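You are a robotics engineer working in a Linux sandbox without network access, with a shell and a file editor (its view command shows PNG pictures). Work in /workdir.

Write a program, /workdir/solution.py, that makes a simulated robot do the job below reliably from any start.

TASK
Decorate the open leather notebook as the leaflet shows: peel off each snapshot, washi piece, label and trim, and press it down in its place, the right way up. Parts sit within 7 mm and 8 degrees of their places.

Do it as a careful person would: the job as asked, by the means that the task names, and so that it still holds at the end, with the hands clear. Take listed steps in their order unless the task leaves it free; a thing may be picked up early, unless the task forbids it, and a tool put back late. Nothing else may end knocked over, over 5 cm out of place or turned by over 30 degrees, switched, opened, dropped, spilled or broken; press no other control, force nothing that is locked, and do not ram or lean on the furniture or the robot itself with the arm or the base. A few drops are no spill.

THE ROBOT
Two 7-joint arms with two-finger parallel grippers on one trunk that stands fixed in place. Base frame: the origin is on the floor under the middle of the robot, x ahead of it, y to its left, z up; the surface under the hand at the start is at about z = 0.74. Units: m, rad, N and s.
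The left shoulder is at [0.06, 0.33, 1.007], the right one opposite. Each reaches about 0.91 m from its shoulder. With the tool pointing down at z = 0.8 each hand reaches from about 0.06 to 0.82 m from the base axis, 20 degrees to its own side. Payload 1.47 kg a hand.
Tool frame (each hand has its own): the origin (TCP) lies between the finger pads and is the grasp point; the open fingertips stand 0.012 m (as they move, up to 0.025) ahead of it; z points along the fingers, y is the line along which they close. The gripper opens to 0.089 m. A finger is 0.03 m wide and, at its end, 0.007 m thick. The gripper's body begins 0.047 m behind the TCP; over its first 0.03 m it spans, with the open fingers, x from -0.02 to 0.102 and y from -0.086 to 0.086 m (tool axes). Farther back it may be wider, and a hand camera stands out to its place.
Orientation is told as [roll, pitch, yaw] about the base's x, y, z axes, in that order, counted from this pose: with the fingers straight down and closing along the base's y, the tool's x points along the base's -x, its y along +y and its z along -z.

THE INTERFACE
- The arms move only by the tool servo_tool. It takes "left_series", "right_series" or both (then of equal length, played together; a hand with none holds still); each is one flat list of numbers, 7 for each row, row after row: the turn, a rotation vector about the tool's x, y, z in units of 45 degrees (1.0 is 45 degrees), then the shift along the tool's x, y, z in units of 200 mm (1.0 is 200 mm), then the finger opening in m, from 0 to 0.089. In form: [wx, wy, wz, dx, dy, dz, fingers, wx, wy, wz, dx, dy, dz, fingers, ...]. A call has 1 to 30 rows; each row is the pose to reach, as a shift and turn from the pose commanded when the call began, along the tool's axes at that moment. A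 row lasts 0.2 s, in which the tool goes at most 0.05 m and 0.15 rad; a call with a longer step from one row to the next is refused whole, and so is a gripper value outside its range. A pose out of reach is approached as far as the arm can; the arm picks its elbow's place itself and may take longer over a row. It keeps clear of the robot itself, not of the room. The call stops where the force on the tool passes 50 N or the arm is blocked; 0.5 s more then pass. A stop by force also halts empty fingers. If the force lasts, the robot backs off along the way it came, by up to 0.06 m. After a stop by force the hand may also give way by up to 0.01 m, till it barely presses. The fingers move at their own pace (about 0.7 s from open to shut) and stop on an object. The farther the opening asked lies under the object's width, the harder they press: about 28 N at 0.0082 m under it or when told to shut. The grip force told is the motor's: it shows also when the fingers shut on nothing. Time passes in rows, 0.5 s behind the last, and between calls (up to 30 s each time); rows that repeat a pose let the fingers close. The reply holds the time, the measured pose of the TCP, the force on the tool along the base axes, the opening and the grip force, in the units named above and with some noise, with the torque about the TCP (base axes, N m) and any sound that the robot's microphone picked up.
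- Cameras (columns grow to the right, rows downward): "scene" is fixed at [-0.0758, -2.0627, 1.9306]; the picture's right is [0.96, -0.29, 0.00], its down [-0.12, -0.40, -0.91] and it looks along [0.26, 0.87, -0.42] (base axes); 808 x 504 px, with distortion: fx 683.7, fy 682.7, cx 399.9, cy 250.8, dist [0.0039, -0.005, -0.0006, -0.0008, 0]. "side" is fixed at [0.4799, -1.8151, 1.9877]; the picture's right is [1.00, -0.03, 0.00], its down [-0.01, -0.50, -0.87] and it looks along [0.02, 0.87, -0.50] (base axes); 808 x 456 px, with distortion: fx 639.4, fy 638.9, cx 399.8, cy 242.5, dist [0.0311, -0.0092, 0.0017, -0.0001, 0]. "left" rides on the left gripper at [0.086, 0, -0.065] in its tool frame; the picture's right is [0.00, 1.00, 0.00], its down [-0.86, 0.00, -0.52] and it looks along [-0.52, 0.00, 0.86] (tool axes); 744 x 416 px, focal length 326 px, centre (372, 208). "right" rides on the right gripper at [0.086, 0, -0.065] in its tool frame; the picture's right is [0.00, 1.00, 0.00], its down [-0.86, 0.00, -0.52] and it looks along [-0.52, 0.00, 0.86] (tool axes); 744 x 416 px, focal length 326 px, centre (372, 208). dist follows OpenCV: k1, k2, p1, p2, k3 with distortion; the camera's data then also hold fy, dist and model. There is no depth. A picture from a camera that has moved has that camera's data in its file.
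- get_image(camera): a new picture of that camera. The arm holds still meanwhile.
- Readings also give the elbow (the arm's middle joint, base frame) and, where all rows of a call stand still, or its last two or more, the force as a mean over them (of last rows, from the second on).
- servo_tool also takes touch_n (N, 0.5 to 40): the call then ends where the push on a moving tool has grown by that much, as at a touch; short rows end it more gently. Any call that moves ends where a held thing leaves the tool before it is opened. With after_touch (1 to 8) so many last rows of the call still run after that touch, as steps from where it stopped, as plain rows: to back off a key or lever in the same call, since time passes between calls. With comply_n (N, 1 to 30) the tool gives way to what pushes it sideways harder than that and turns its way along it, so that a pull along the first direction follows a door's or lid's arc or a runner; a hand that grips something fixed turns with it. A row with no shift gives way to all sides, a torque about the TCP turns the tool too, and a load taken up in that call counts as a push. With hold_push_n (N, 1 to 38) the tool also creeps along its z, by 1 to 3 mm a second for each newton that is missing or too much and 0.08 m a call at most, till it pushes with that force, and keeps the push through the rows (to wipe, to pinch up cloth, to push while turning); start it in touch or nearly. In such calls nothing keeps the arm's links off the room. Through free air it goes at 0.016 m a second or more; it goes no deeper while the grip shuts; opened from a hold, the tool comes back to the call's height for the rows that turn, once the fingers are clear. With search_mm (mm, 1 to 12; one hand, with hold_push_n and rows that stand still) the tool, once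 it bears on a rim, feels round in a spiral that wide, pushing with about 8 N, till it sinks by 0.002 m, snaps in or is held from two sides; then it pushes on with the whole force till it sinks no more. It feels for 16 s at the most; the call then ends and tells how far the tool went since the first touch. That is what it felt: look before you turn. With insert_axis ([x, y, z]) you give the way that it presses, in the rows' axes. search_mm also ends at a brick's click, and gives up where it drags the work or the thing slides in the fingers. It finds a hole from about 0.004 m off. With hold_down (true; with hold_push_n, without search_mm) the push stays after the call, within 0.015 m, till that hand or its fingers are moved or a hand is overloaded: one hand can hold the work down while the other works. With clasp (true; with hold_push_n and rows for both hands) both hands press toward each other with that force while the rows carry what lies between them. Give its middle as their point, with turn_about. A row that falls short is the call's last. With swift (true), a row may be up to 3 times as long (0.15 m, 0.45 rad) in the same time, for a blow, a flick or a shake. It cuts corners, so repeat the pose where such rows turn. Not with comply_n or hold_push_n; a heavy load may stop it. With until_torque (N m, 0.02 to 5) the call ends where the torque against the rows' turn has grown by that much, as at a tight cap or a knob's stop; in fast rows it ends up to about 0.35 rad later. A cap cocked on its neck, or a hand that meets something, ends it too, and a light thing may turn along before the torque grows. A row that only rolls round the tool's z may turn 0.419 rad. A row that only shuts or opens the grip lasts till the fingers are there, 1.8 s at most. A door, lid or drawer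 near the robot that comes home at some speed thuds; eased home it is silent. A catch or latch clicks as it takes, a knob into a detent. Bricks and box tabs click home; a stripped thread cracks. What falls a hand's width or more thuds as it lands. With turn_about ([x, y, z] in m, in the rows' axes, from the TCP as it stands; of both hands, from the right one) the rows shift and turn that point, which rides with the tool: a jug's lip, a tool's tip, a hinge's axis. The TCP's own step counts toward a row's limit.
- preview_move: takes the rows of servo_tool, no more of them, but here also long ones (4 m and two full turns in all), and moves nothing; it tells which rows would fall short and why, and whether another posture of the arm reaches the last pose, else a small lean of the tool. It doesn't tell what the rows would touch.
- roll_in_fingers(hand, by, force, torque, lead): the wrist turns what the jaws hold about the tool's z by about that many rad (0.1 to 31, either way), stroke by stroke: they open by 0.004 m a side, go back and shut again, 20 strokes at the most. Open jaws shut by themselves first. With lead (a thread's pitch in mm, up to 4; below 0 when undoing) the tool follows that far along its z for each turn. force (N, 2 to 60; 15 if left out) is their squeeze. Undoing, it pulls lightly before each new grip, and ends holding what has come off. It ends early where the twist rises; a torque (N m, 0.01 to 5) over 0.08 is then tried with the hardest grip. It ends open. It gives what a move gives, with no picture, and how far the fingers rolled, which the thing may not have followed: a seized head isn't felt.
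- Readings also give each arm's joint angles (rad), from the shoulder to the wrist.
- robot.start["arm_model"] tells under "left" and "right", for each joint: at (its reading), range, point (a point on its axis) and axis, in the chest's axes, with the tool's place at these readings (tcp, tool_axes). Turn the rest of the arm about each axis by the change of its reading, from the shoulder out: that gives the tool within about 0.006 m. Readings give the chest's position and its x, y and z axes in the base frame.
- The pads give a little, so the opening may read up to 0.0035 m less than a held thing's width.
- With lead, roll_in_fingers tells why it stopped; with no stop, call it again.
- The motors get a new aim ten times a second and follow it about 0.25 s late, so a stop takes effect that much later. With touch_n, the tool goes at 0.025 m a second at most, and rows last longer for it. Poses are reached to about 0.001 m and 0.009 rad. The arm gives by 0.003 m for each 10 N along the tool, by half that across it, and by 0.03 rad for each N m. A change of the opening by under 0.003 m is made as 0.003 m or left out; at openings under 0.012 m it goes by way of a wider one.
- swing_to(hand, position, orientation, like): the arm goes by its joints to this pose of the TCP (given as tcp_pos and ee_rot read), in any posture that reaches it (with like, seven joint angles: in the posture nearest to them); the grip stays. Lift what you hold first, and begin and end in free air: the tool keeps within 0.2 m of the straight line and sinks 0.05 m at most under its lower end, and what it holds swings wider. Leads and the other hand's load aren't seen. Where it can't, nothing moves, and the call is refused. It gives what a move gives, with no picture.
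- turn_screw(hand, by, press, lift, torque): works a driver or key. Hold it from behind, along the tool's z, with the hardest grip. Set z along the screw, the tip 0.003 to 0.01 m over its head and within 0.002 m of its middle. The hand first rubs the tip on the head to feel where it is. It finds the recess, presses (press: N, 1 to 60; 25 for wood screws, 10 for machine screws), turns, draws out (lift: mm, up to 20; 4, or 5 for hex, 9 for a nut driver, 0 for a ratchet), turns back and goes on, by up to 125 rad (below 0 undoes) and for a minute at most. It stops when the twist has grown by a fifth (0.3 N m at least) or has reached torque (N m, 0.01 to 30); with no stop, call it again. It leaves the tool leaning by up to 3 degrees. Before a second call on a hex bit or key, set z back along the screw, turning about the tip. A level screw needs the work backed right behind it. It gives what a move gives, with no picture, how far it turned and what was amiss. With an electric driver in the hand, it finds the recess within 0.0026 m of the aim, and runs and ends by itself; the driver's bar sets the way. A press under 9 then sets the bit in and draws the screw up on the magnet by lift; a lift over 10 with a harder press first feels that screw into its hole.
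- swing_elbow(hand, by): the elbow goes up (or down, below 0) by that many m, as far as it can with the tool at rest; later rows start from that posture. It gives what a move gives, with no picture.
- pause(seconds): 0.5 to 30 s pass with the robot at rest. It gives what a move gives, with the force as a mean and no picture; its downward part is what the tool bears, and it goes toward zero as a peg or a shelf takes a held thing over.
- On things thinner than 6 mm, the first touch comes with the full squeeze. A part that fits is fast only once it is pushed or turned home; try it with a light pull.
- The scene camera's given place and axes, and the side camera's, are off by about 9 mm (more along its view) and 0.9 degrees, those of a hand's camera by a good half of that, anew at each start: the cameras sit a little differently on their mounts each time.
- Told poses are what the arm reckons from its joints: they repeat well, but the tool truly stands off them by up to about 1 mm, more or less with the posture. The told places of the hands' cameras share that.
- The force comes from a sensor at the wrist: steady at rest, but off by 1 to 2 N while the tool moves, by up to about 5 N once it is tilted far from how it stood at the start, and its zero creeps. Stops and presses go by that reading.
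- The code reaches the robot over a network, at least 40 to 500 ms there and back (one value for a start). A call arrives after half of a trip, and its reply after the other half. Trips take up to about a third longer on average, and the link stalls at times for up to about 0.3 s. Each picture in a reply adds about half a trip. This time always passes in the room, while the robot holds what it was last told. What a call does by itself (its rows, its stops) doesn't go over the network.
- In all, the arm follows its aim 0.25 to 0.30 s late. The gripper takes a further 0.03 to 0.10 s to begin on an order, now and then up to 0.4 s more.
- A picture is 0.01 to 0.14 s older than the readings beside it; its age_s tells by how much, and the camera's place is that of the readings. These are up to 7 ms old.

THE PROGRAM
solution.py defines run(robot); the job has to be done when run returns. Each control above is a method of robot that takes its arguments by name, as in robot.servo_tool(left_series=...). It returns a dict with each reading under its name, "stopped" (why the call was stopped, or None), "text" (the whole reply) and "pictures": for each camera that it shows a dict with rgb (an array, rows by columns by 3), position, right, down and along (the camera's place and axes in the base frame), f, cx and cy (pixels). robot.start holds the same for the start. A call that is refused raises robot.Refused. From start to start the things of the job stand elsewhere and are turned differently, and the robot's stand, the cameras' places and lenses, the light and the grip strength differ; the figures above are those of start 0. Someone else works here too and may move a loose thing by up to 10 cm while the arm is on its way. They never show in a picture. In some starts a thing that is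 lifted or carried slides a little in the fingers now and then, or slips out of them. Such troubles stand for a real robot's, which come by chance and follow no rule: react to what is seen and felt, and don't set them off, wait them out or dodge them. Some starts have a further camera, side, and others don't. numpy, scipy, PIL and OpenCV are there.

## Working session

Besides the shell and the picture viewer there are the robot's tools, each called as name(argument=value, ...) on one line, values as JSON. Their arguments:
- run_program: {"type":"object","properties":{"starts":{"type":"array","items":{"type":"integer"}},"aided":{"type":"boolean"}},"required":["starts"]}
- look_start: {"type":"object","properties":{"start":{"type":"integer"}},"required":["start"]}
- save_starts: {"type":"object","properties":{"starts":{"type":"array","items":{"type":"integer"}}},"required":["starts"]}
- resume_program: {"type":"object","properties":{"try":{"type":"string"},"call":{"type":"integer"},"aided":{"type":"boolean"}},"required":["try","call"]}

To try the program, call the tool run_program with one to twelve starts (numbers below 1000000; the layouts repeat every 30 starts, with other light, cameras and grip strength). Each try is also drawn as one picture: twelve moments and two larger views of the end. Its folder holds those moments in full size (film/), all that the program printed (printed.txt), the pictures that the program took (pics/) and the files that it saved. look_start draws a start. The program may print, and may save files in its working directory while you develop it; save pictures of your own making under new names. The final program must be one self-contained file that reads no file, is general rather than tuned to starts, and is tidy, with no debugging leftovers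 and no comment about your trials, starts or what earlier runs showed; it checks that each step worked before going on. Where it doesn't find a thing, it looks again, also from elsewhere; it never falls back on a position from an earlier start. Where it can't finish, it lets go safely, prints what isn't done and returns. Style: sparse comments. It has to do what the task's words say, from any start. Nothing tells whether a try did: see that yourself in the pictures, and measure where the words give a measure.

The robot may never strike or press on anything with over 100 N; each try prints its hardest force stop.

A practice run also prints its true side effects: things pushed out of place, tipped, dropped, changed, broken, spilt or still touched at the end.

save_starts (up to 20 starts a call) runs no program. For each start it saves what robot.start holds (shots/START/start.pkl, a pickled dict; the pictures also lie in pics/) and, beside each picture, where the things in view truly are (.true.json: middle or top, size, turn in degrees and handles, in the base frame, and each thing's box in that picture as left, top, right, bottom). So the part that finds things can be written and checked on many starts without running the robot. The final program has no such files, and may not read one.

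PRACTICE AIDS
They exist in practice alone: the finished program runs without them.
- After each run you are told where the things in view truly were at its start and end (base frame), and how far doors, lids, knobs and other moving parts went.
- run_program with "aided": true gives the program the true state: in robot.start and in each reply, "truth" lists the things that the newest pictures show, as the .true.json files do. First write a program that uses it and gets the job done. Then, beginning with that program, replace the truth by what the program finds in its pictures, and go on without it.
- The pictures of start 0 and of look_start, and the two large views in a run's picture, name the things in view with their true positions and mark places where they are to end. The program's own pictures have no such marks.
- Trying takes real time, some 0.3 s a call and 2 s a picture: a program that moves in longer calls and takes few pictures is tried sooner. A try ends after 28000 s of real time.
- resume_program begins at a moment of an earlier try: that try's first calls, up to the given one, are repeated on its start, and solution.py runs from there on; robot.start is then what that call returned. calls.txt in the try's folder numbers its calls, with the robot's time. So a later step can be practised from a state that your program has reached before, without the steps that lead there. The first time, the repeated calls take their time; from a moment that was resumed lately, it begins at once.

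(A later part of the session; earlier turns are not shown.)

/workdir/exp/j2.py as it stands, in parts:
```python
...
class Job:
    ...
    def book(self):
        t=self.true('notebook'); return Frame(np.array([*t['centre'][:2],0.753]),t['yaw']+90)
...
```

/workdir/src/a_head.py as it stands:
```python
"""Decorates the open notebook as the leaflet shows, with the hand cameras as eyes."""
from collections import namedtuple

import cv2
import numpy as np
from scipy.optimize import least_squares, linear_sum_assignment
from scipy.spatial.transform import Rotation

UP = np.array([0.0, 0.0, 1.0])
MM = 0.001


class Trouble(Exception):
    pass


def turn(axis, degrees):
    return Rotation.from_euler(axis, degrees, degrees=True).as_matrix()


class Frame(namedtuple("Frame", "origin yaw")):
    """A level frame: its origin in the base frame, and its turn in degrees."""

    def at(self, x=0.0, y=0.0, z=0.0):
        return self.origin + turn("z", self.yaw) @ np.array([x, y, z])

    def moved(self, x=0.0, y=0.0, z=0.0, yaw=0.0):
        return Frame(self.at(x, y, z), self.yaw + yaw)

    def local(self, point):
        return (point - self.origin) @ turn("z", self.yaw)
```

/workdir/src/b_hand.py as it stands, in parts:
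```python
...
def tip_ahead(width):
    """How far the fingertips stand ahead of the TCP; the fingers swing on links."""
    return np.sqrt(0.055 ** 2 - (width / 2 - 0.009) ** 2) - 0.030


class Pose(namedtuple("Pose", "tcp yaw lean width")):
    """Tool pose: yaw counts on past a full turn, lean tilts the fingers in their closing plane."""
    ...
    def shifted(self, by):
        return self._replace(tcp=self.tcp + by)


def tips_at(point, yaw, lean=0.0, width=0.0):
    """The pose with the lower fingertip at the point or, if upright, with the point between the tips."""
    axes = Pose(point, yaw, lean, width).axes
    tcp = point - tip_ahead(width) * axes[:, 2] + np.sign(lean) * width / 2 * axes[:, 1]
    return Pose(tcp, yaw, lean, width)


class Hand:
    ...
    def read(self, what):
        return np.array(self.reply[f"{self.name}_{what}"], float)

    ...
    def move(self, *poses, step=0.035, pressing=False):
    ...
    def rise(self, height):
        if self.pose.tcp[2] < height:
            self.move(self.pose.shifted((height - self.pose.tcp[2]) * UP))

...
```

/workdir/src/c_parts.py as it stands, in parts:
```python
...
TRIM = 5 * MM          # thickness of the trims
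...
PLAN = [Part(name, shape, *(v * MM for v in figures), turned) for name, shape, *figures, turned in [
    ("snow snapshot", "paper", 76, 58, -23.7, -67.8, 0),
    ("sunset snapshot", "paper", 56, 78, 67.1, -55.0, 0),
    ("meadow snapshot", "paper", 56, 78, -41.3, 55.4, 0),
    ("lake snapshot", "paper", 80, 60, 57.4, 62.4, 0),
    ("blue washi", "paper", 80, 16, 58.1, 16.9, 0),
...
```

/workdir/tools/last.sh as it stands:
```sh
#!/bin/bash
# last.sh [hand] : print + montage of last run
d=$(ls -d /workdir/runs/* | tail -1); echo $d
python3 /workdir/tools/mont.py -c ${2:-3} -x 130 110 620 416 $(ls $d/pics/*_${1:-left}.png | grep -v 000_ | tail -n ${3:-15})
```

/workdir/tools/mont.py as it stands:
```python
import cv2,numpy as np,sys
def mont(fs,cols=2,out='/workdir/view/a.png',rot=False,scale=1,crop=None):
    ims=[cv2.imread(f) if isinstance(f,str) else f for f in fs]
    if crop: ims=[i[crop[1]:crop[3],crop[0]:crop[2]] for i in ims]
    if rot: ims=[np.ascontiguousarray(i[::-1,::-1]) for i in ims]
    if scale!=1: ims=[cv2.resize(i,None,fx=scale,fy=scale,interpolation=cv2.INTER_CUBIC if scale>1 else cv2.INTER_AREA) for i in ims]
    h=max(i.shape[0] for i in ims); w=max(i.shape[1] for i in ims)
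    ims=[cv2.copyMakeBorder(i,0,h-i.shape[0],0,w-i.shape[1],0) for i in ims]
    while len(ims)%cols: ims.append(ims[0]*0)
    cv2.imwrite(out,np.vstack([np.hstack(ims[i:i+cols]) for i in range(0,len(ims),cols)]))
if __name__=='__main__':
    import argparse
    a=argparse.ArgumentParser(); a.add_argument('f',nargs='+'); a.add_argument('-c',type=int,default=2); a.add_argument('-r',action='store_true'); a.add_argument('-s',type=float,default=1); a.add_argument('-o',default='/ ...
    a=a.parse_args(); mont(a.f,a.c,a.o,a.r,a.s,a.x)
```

```bash
cd /workdir && head -5 runs/049_start4/printed.txt; tail -5 runs/049_start4/printed.txt | cut -c1-300; python3 tools/mont.py -c 3 -x 130 110 620 416 $(ls runs/049_start4/pics/*_right.png | grep -v 000_ | sed -n '1p;2p;4p;5p;11p;13p')
```

```text
above [0.  0.4 0. ] 0.034 tipz 0.8874 ([0.337, -0.26, 0.79], -90.0, 0, [0.787, 0.792]) ([0.44, 0.1, 0.75], -90.0, 0) [0.405, 0.1, 0.779]
touchFalse [-2.   0.2  4.1] 0.034 tipz 0.7846 ([0.337, -0.26, 0.788], -90.0, 0, [0.786, 0.791]) ([0.44, 0.1, 0.75], -90.0, 0) [0.405, 0.1, 0.778]
down [ 0.1  0.4 -0.1] 0.034 tipz 0.7851 ([0.337, -0.26, 0.789], -90.0, 0, [0.786, 0.791]) ([0.44, 0.1, 0.75], -90.0, 0) [0.405, 0.1, 0.779]
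shut [-3.2 -0.6  6.8] 0.022 tipz 0.7846 ([0.337, -0.259, 0.788], -89.0, 0, [0.786, 0.791]) ([0.44, 0.1, 0.749], -90.0, 0) [0.405, 0.1, 0.778]
lift [-3.2 -1.5  7.8] 0.022 tipz 0.7867 ([0.337, -0.259, 0.79], -89.0, 0, [0.788, 0.793]) ([0.44, 0.1, 0.75], -90.0, 0) [0.405, 0.1, 0.779]
   up [-0.2  0.3 -0.1] 0.022 tipz 0.7572 ([0.349, 0.077, 0.761], -89.0, 0, [0.758, 0.763]) ([0.44, 0.1, 0.75], -90.0, 0) [0.405, 0.1, 0.779]
press5 [-2.6 -3.1 10.6] 0.022 tipz 0.7531 ([0.349, 0.077, 0.757], -89.0, 0, [0.754, 0.759]) ([0.44, 0.1, 0.75], -90.0, 0) [0.405, 0.1, 0.779]
   up [-0.1  0.1 -0.1] 0.022 tipz 0.7571 ([0.35, 0.076, 0.761], -89.0, 0, [0.758, 0.763]) ([0.44, 0.1, 0.75], -90.0, 0) [0.405, 0.1, 0.779]
press10 [ -6.1 -10.   22.2] 0.022 tipz 0.7528 ([0.35, 0.077, 0.757], -89.0, 0, [0.754, 0.759]) ([0.44, 0.1, 0.75], -90.0, 0) [0.405, 0.1, 0.779]
   up [-0.1 -0.1 -0.3] 0.022 tipz 0.7569 ([0.35, 0.077, 0.761], -89.0, 0, [0.758, 0.763]) ([0.44, 0.1, 0.75], -90.0, 0) [0.405, 0.1, 0.779]
```

View /workdir/view/a.png

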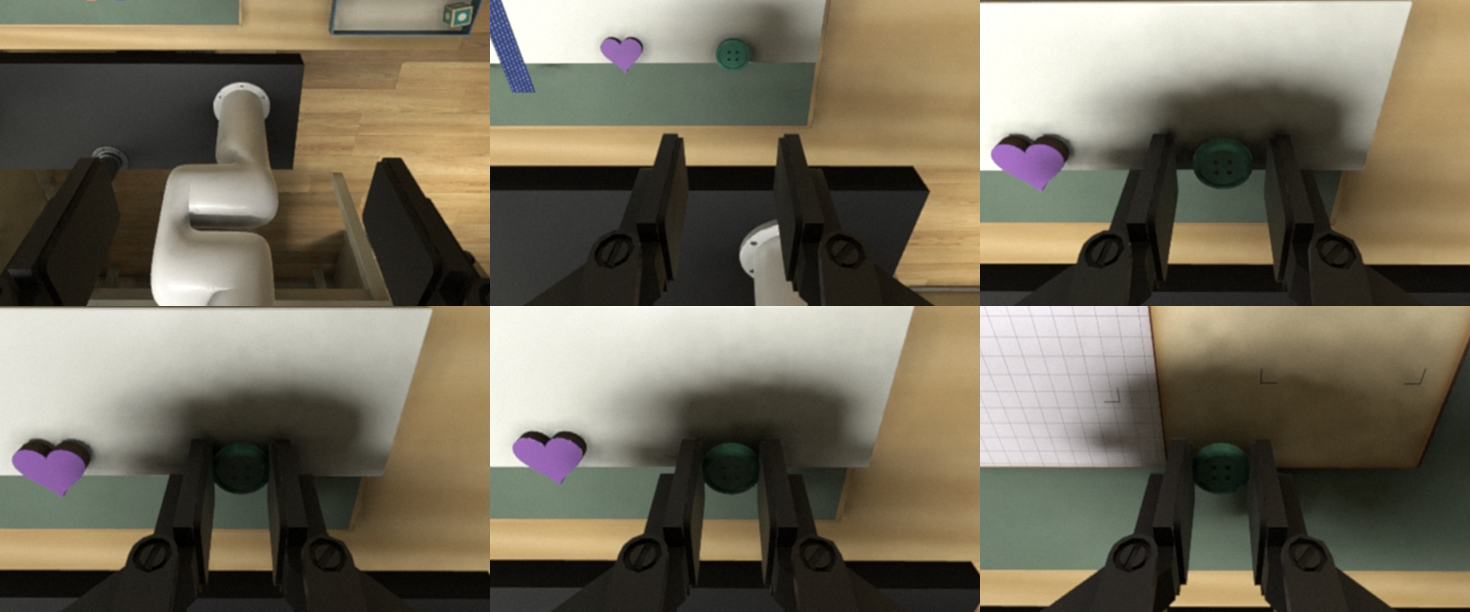

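```bash
cd /workdir && cat > exp/k15.py <<'E'
np.set_printoptions(precision=4,suppress=True,linewidth=200)
def run(robot):
    robot.start=robot.servo_tool(right_series=[0,0,0,0,0,0,0.04])
    h=Hand(robot,'right'); h.pose=h.pose._replace(width=0.04,yaw=h.pose.yaw-360*round((h.pose.yaw+180)/360))
    def show(tag,key='heart'):
        T=robot.get_image(camera='right')['truth']; g=lambda k:([t for t in T if k in t['name']] or [None])[0]; t=g(key); b=g('notebook'); d=g('board')
        print(tag,h.read('force'),h.read('grip_width'),round(h.read('tcp_pos')[2]-tip_ahead(h.read('grip_width')),4),t and (t['centre'],t['yaw'],t['tilt']),b and (b['centre'],b['yaw']))
        return t and Frame(np.array([*t['centre'][:2],.753]),t['yaw']+90)
    src=Frame(np.array([.337,-.19,.787]),0); span=0.026; w=span+0.012
    P=lambda f,z,w: tips_at(f.at(z=z),f.yaw-180,0,w)
    h.move(P(src,0.1,w)); h.move(P(src,0.010,w));h.move(P(src,0.0015,w),step=0.004); show('down')
    h.move(h.pose._replace(width=span-0.002),h.pose._replace(width=span-0.008),pressing=True); show('shut')
    for k in range(2):
        h.move(h.pose.shifted(2*MM*UP),pressing=True); show('lift')
    h.rise(0.88)
    dst=Frame(np.array([.44-.0044,.1-.0195,.753]),0); w=h.pose.width
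    h.move(P(dst,0.1,w)); h.move(P(dst,0.012,w)); h.move(P(dst,0.0015,w),step=0.004); show('set')
    h.move(h.pose._replace(width=span+0.008),pressing=True)
    h.move(P(dst,0.015,span+0.008),step=0.005); at=show('free')
    for d in (3,6,14):
        h.move(P(at,0.015,0),P(at,0.015,0),P(at,0.007,0),P(at,0.003,0),P(at,TRIM-d*MM,0),P(at,TRIM-d*MM,0),pressing=True); show(f'press{d}')
        h.move(P(at,0.015,0)); side=at.moved(y=-0.023)
        h.move(P(side,0.015,0),P(side,0.0015,0),step=0.01); h.move(P(side.moved(y=0.006),0.0015,0),step=0.003,pressing=True); at=show('   pushed')
        h.move(P(side,0.0015,0),P(side,0.015,0))
E
cat src/a_head.py src/b_hand.py src/c_parts.py exp/k15.py > solution.py
```

```text
(no output)
```

resume_program(try="030_start4", call=6, aided=true)

```text
start 4: the program ran to its end; ended at 57 s after 40 calls; force stops 0; side effects: none; picture: runs/050_start4/film.png
truly, at the start (base frame, m): small lake snapshot middle [0.498, 0.397, 0.819], turned -90.0 degrees; small meadow snapshot middle [0.486, 0.292, 0.819], turned -90.0 degrees; small sunset snapshot middle [0.486, -0.092, 0.819], turned -90.0 degrees; small snow snapshot middle [0.496, -0.197, 0.819], turned -90.0 degrees; long beige washi piece middle [0.348, 0.315, 0.787], turned 0.0 degrees; long teal washi piece middle [0.348, 0.265, 0.787], turned 0.0 degrees; long red washi piece middle [0.348, -0.065, 0.787], turned 0.0 degrees; long blue washi piece middle [0.348, -0.115, 0.787], turned 0.0 degrees; yellow caption label middle [0.485, 0.482, 0.819], turned 0.0 degrees; pink caption label middle [0.485, -0.282, 0.819], turned 0.0 degrees; stick-on wax seal middle [0.337, 0.39, 0.79], turned -90.0 degrees; stick-on gold star middle [0.338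, 0.46, 0.79], turned -90.0 degrees; stick-on purple heart middle [0.337, -0.19, 0.79], turned -90.0 degrees; stick-on mint button middle [0.337, -0.26, 0.79], turned -90.0 degrees; sticker project board middle [0.405, 0.1, 0.779], turned -90.0 degrees; open leather notebook middle [0.44, 0.1, 0.75], turned -90.0 degrees
truly, at the end (base frame, m): small lake snapshot middle [0.498, 0.397, 0.819], turned -90.0 degrees; small meadow snapshot middle [0.486, 0.292, 0.819], turned -90.0 degrees; small sunset snapshot middle [0.486, -0.092, 0.819], turned -90.0 degrees; small snow snapshot middle [0.496, -0.197, 0.819], turned -90.0 degrees; long beige washi piece middle [0.348, 0.315, 0.787], turned 0.0 degrees; long teal washi piece middle [0.348, 0.265, 0.787], turned 0.0 degrees; long red washi piece middle [0.348, -0.065, 0.787], turned 0.0 degrees; long blue washi piece middle [0.348, -0.115, 0.787], turned 0.0 degrees; yellow caption label middle [0.485, 0.482, 0.819], turned 0.0 degrees; pink caption label middle [0.485, -0.282, 0.819], turned 0.0 degrees; stick-on wax seal middle [0.337, 0.39, 0.79], turned -90.0 degrees; stick-on gold star middle [0.338, 0.46, 0.79], turned -90.0 degrees; stick-on purple heart middle [0.436, 0.085, 0.755], turned -87.0 degrees; stick-on mint button middle [0.337, -0.26, 0.79], turned -90.0 degrees; open leather notebook middle [0.44, 0.101, 0.75], turned -90.0 degrees; sticker project board middle [0.405, 0.1, 0.779], turned -90.0 degrees
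down [-0.3  0.1 -0.3] 0.0369 0.7892 ([0.337, -0.19, 0.79], -90.0, 0) ([0.44, 0.1, 0.75], -90.0)
shut [-0.3 -0.1 -0.5] 0.0256 0.7887 ([0.337, -0.189, 0.79], -90.0, 0) ([0.44, 0.1, 0.75], -90.0)
lift [-0.1 -0.3  0. ] 0.0256 0.7902 ([0.337, -0.189, 0.791], -90.0, 0) ([0.44, 0.1, 0.75], -90.0)
lift [ 0.3 -0.2 -0.2] 0.0256 0.7922 ([0.337, -0.189, 0.793], -90.0, 0) ([0.44, 0.1, 0.75], -90.0)
set [ 0.  -0.1 -0.1] 0.0256 0.7551 ([0.436, 0.081, 0.756], -90.0, 0) ([0.44, 0.1, 0.75], -90.0)
free [0.  0.1 0. ] 0.0344 0.7686 ([0.436, 0.081, 0.755], -89.0, 0) ([0.44, 0.1, 0.75], -90.0)
press3 [-1.7 -1.9  4.9] 0.0 0.7576 ([0.436, 0.081, 0.755], -89.0, 0) ([0.44, 0.1, 0.75], -90.0)
   pushed [0.2 0.1 0. ] 0.0 0.7556 ([0.436, 0.084, 0.755], -87.0, 0) ([0.44, 0.101, 0.75], -90.0)
press6 [-1.  -1.9  8. ] 0.0 0.7577 ([0.436, 0.084, 0.755], -87.0, 0) ([0.44, 0.101, 0.75], -90.0)
   pushed [-0.2 -2.9  0.7] 0.0 0.7549 ([0.436, 0.085, 0.755], -87.0, 0) ([0.44, 0.101, 0.75], -90.0)
press14 [-7.1 -8.5 23.3] 0.0 0.7573 ([0.436, 0.085, 0.755], -87.0, 0) ([0.44, 0.101, 0.75], -90.0)
   pushed [ 0.  -3.5  1.3] 0.0 0.7548 ([0.436, 0.085, 0.755], -87.0, 0) ([0.44, 0.101, 0.75], -90.0)
```

```bash
cd /workdir && cat > exp/k16.py <<'E'
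np.set_printoptions(precision=4,suppress=True,linewidth=200)
def run(robot):
    robot.start=robot.servo_tool(left_series=[0,0,0,0,0,0,0.0])
    hand=h=Hand(robot,'left'); h.pose=h.pose._replace(width=0.0,yaw=h.pose.yaw-360*round((h.pose.yaw-270)/360))
    def show(tag):
        T=robot.get_image(camera='left')['truth']; t=[t for t in T if 'blue' in t['name']][0]; b=[t for t in T if 'notebook' in t['name']][0]
        print(tag,h.read('force'),h.read('grip_width'),t['centre'],t['yaw'],t['tilt'],t['foot_top_z'],b['centre'],b['yaw']); return b
    b=show('start')
    part=PLAN[4]; flap=part.length/3; book=Frame(np.array([*b['centre'][:2],.753]),b['yaw']+90); hinge=book.moved(-0.098,0.03); print('target',hinge.at(flap/2))
    L=2*flap; dip=np.radians(68); yaw=270; G=0.012
    P=lambda x,z,w=0.0: tips_at(hinge.at(x-(flap-G)*np.cos(dip),0,z+(flap-G)*np.sin(dip)),yaw,22,w)
    x0,z0=L*(1-np.cos(dip)),L*np.sin(dip); H=L*dip/3
    hand.move(P(x0,z0+0.02))
    hand.move(P(x0,z0),P(0.55*x0,0.85*z0),P(0.3*H*dip,H),P(0,0.0),step=0.005,pressing=True); show('laid')
    def near(t,lean,w,g=G):
        d=np.radians(90-lean); point=hinge.at(-flap*np.cos(t)+g*np.cos(d),0,flap*np.sin(t)-g*np.sin(d))
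        axes=Pose(point,yaw,lean,w).axes
        return Pose(point-tip_ahead(w)*axes[:,2]+w/2*axes[:,1],yaw,lean,w)
    t1=np.arcsin((G+0.003)/flap); w1=flap*np.cos(t1)+flap/2-0.0035; lean1=-np.degrees(0.003/w1)
    rows=[near(dip+(t1-dip)*k,22+(lean1-22)*k,w) for k,w in ((0,0),(.2,0),(.4,.012),(.6,.6*w1),(.8,.8*w1),(1,w1))]
    rows=[near(dip+(t1-dip)*k,22+(lean1-22)*k,k*w1) for k in (.4,.6,.8,1)]
    hand.move(*rows,pressing=True); show('spread')
    pin=rows[-1].shifted(-0.006*UP)
    hand.move(pin,pin,step=0.003,pressing=True); show('pinned')
    more=flap*(1-np.cos(t1))+0.006
    back=hinge.at(-more/2)-hinge.origin
    hand.move(pin.shifted(back),pin.shifted(back)._replace(width=w1+more),pressing=True); show('wide')
    hand.move(hand.pose.shifted(0.02*UP),step=0.005); show('lifted')
    Q=lambda x,y,z: tips_at(hinge.at(x,y,z),yaw,0,0.0)
    hand.move(Q(-0.02,-0.032,0.02)); hand.move(Q(-0.02,-0.032,-0.0035),step=0.005); show('beside')
    hand.move(Q(-0.02,-0.017,-0.0035),step=0.003,pressing=True); show('pushed')
    hand.move(Q(-0.02,-0.03,-0.0035),Q(-0.02,-0.03,0.03)); show('end')
E
cat src/a_head.py src/b_hand.py src/c_parts.py exp/k16.py > solution.py
```

```text
(no output)
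```

resume_program(try="030_start4", call=128, aided=true)

```text
start 4: the program ran to its end; ended at 183 s after 20 calls; force stops 0; side effects: none; picture: runs/051_start4/film.png
truly, at the start (base frame, m): small lake snapshot middle [0.498, 0.397, 0.819], turned -90.0 degrees; small meadow snapshot middle [0.486, 0.292, 0.819], turned -90.0 degrees; small sunset snapshot middle [0.486, -0.092, 0.819], turned -90.0 degrees; small snow snapshot middle [0.496, -0.197, 0.819], turned -90.0 degrees; long beige washi piece middle [0.348, 0.315, 0.787], turned 0.0 degrees; long teal washi piece middle [0.348, 0.265, 0.787], turned 0.0 degrees; long red washi piece middle [0.348, -0.065, 0.787], turned 0.0 degrees; long blue washi piece middle [0.348, -0.115, 0.787], turned 0.0 degrees; yellow caption label middle [0.485, 0.482, 0.819], turned 0.0 degrees; pink caption label middle [0.485, -0.282, 0.819], turned 0.0 degrees; stick-on wax seal middle [0.337, 0.39, 0.79], turned -90.0 degrees; stick-on gold star middle [0.338, 0.46, 0.79], turned -90.0 degrees; stick-on purple heart middle [0.337, -0.19, 0.79], turned -90.0 degrees; stick-on mint button middle [0.337, -0.26, 0.79], turned -90.0 degrees; sticker project board middle [0.405, 0.1, 0.779], turned -90.0 degrees; open leather notebook middle [0.44, 0.1, 0.75], turned -90.0 degrees
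truly, at the end (base frame, m): small lake snapshot middle [0.506, 0.397, 0.819], turned -90.0 degrees; small meadow snapshot middle [0.493, 0.293, 0.819], turned -90.0 degrees; small sunset snapshot middle [0.491, -0.091, 0.819], turned -90.0 degrees; small snow snapshot middle [0.419, 0.039, 0.753], turned -92.0 degrees; long beige washi piece middle [0.355, 0.316, 0.787], turned 0.0 degrees; long teal washi piece middle [0.355, 0.266, 0.787], turned 0.0 degrees; long red washi piece middle [0.353, -0.064, 0.787], turned 0.0 degrees; long blue washi piece middle [0.363, 0.136, 0.753], turned -2.0 degrees; yellow caption label middle [0.493, 0.483, 0.819], turned 0.0 degrees; pink caption label middle [0.489, -0.281, 0.819], turned 0.0 degrees; stick-on wax seal middle [0.345, 0.391, 0.79], turned -90.0 degrees; stick-on gold star middle [0.346, 0.461, 0.79], turned -90.0 degrees; stick-on purple heart middle [0.342, -0.189, 0.79], turned -90.0 degrees; stick-on mint button middle [0.342, -0.259, 0.79], turned -90.0 degrees; sticker project board middle [0.411, 0.101, 0.779], turned -90.0 degrees; open leather notebook middle [0.445, 0.105, 0.75], turned -92.0 degrees
start [-0.3 -0.1  0.5] 0.0004 [0.528, 0.118, 0.809] 2.0 70 [0.771, 0.846] [0.446, 0.101, 0.75] -90.0
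target [0.3613 0.131  0.753 ]
laid [1.  0.6 4.5] 0.0004 [0.371, 0.13, 0.765] 0.0 0 [0.753, 0.778] [0.446, 0.101, 0.75] -90.0
spread [-0.2  0.4  1.6] 0.032 [0.363, 0.129, 0.753] 0.0 0 [0.753, 0.753] [0.446, 0.101, 0.75] -90.0
pinned [2.3 0.6 7.7] 0.0328 [0.363, 0.129, 0.753] 0.0 0 [0.753, 0.753] [0.446, 0.101, 0.75] -90.0
wide [2.2 1.2 7.8] 0.0428 [0.363, 0.129, 0.753] 0.0 0 [0.753, 0.753] [0.446, 0.101, 0.75] -90.0
lifted [0.3 0.  0. ] 0.042 [0.363, 0.129, 0.753] 0.0 0 [0.753, 0.753] [0.446, 0.101, 0.75] -90.0
beside [0.  0.2 0.3] 0.0 [0.363, 0.129, 0.753] 0.0 0 [0.753, 0.753] [0.446, 0.101, 0.75] -90.0
pushed [ 0.1 -1.   0.6] 0.0 [0.363, 0.136, 0.753] -2.0 0 [0.753, 0.754] [0.445, 0.105, 0.75] -92.0
end [0.4 0.3 0.3] 0.0 [0.363, 0.136, 0.753] -2.0 0 [0.753, 0.753] [0.445, 0.105, 0.75] -92.0
```

```bash
cd /workdir && tools/last.sh left 3 9
```

```text
/workdir/runs/051_start4
```

View /workdir/view/a.png

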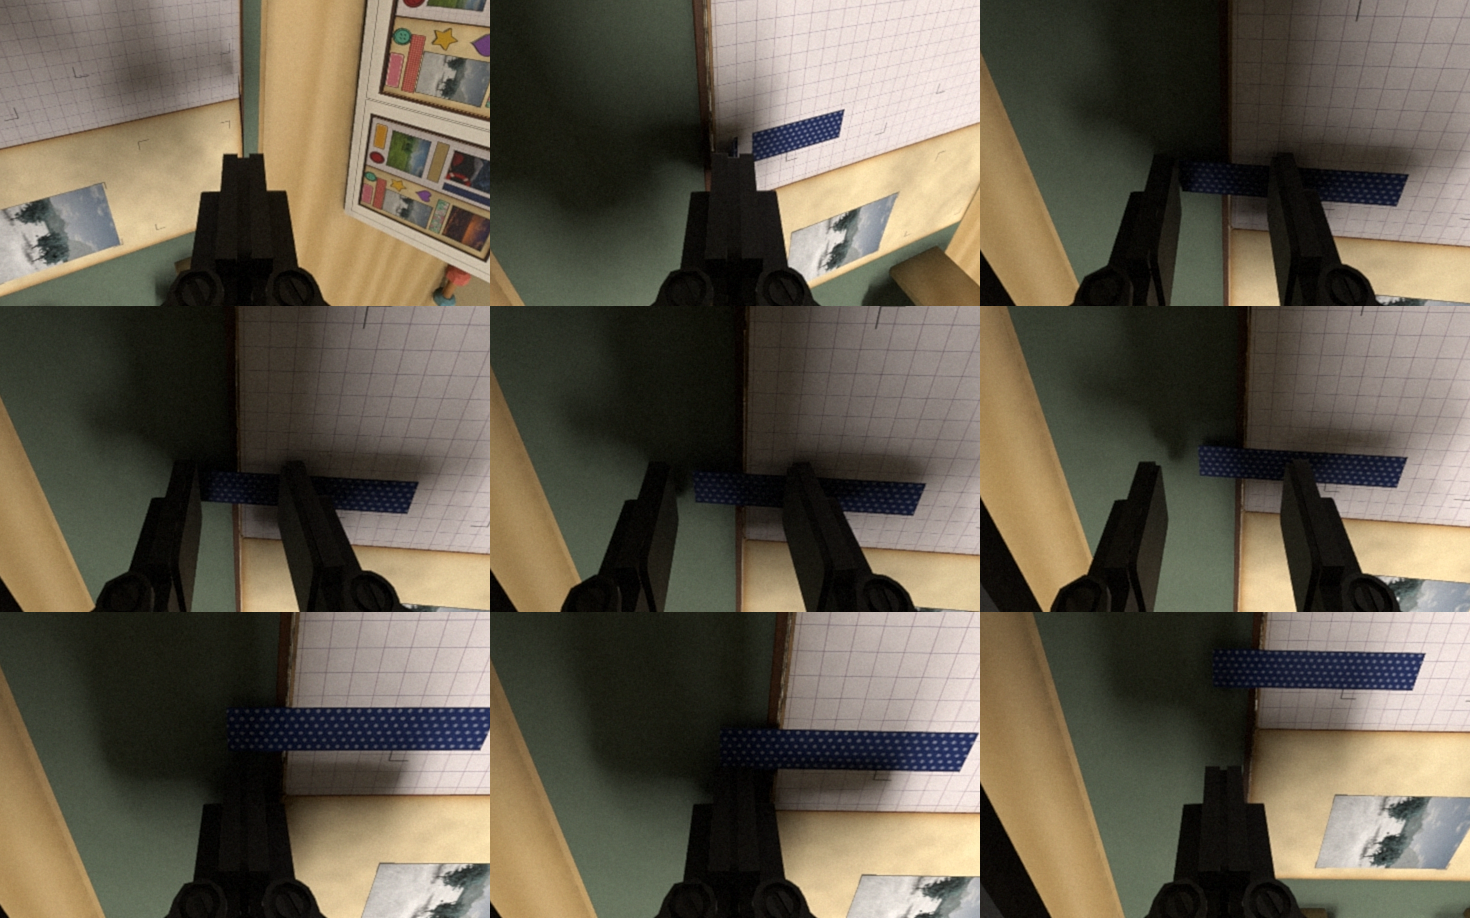

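```bash
cd /workdir && ls -la view pics | head -40
```

```text
pics:
total 8
drwxr-xr-x  2 agent agent 4096 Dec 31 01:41 .
drwxr-xr-x 10 agent agent 4096 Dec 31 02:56 ..

view:
total 6912
drwxr-xr-x  2 agent agent    4096 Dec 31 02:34 .
drwxr-xr-x 10 agent agent    4096 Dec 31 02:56 ..
-rw-r--r--  1 agent agent 2057601 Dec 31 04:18 a.png
-rw-r--r--  1 agent agent 2862846 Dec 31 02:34 b.png
-rw-r--r--  1 agent agent 1101848 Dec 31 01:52 ra.png
-rw-r--r--  1 agent agent 1039082 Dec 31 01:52 rb.png
```

View /workdir/view/ra.png

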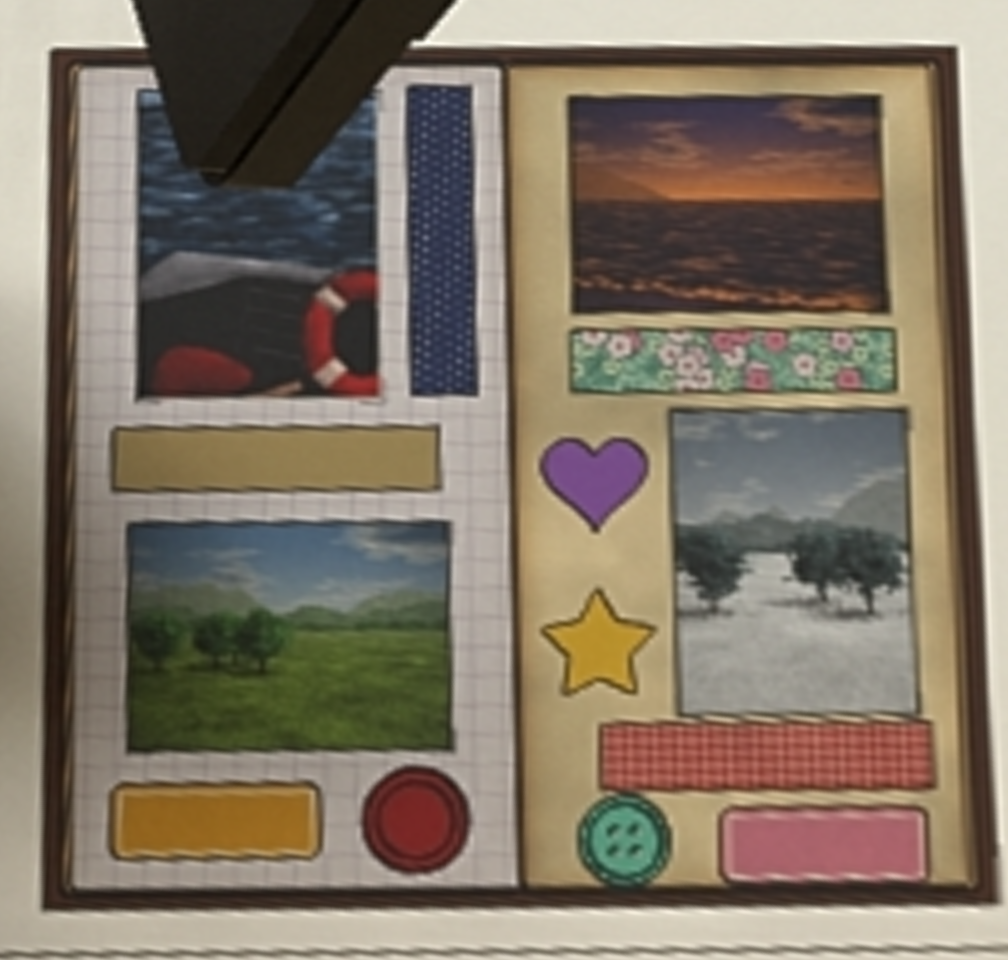

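```bash
cd /workdir && ls runs/001*/pics runs/002*/pics 2>/dev/null | grep png | tr '\n' ' '; python3 tools/mont.py -c 3 -s 0.6 $(ls runs/001*/pics/*.png runs/002*/pics/*.png | grep -v 000_ | head -12)
```

```text
000_left.png 000_right.png 000_scene.png 000_side.png ls: cannot access 'runs/001*/pics/*.png': No such file or directory
usage: mont.py [-h] [-c C] [-r] [-s S] [-o O] [-x X X X X] f [f ...]
mont.py: error: the following arguments are required: f
```

View /workdir/view/a.png

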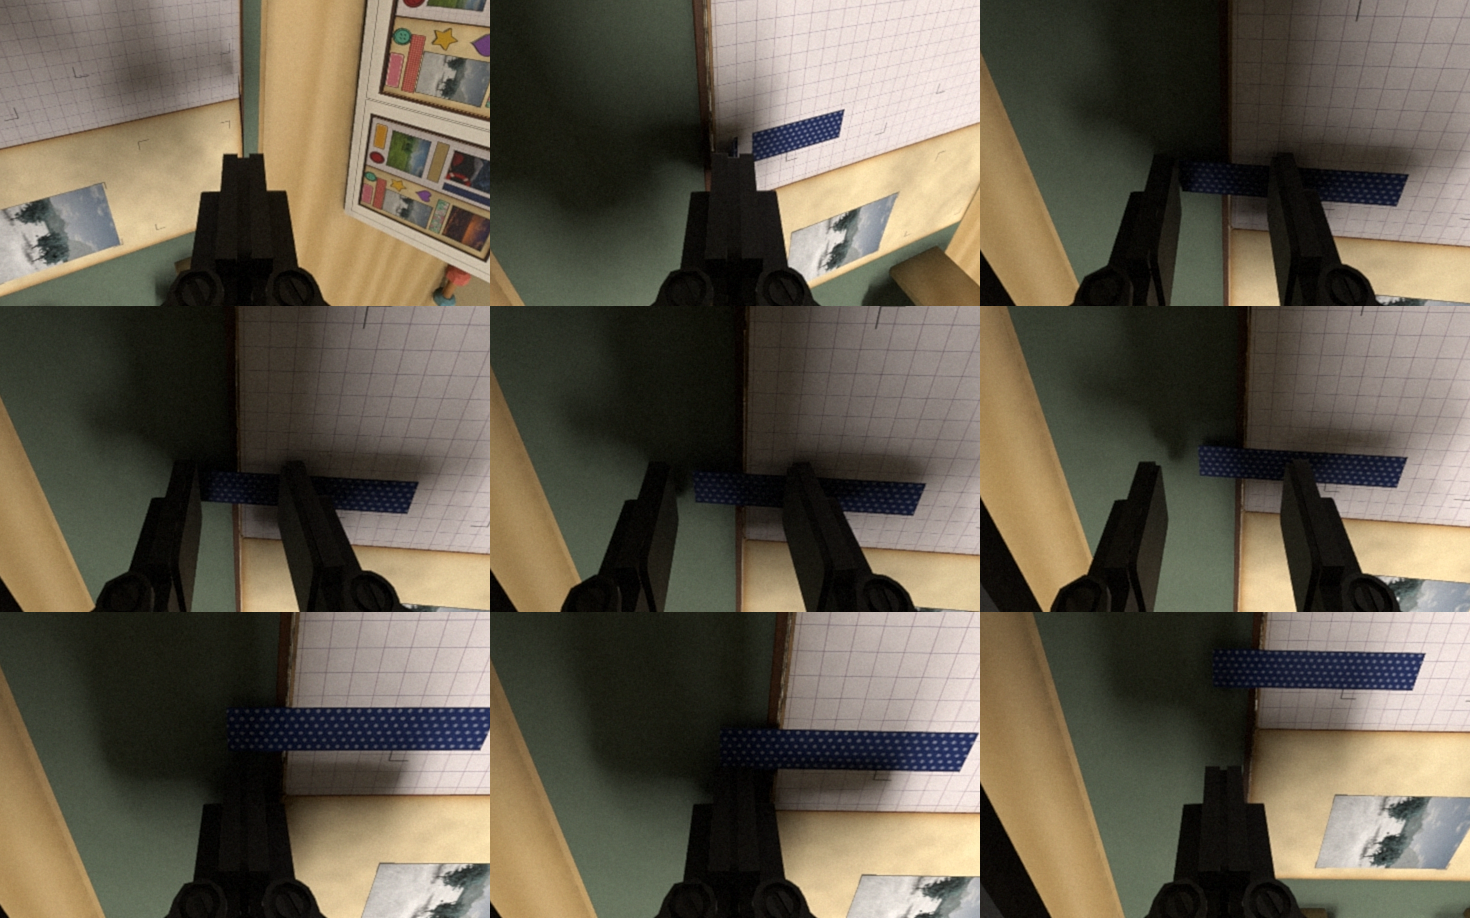

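```bash
cd /workdir && ls -d runs/00*; for d in runs/00[2-6]*; do echo $d $(ls $d/pics | grep png | tr '\n' ' '); done; python3 tools/mont.py -c 3 -s 0.6 -r $(ls runs/00[3-5]*/pics/*.png | grep -v 000_ | head -15)
```

```text
runs/002_start1
runs/004_start0
runs/005_start0
runs/006_start0
runs/007_start8
runs/008_start8
runs/009_start8
runs/002_start1 000_left.png 000_right.png 000_scene.png 000_side.png
runs/004_start0 000_left.png 000_right.png 000_scene.png 000_side.png 002_left.png 004_left.png 006_left.png 009_left.png 011_left.png 014_left.png
runs/005_start0 000_left.png 000_right.png 000_scene.png 000_side.png 003_left.png 006_left.png 008_left.png 010_left.png 012_left.png 015_left.png 017_left.png 019_left.png 022_left.png 025_left.png 028_left.png 030_left.png
runs/006_start0 000_left.png 000_right.png 000_scene.png 000_side.png 005_right.png 008_right.png 010_right.png 012_right.png 016_right.png 020_right.png 022_right.png 024_right.png
```

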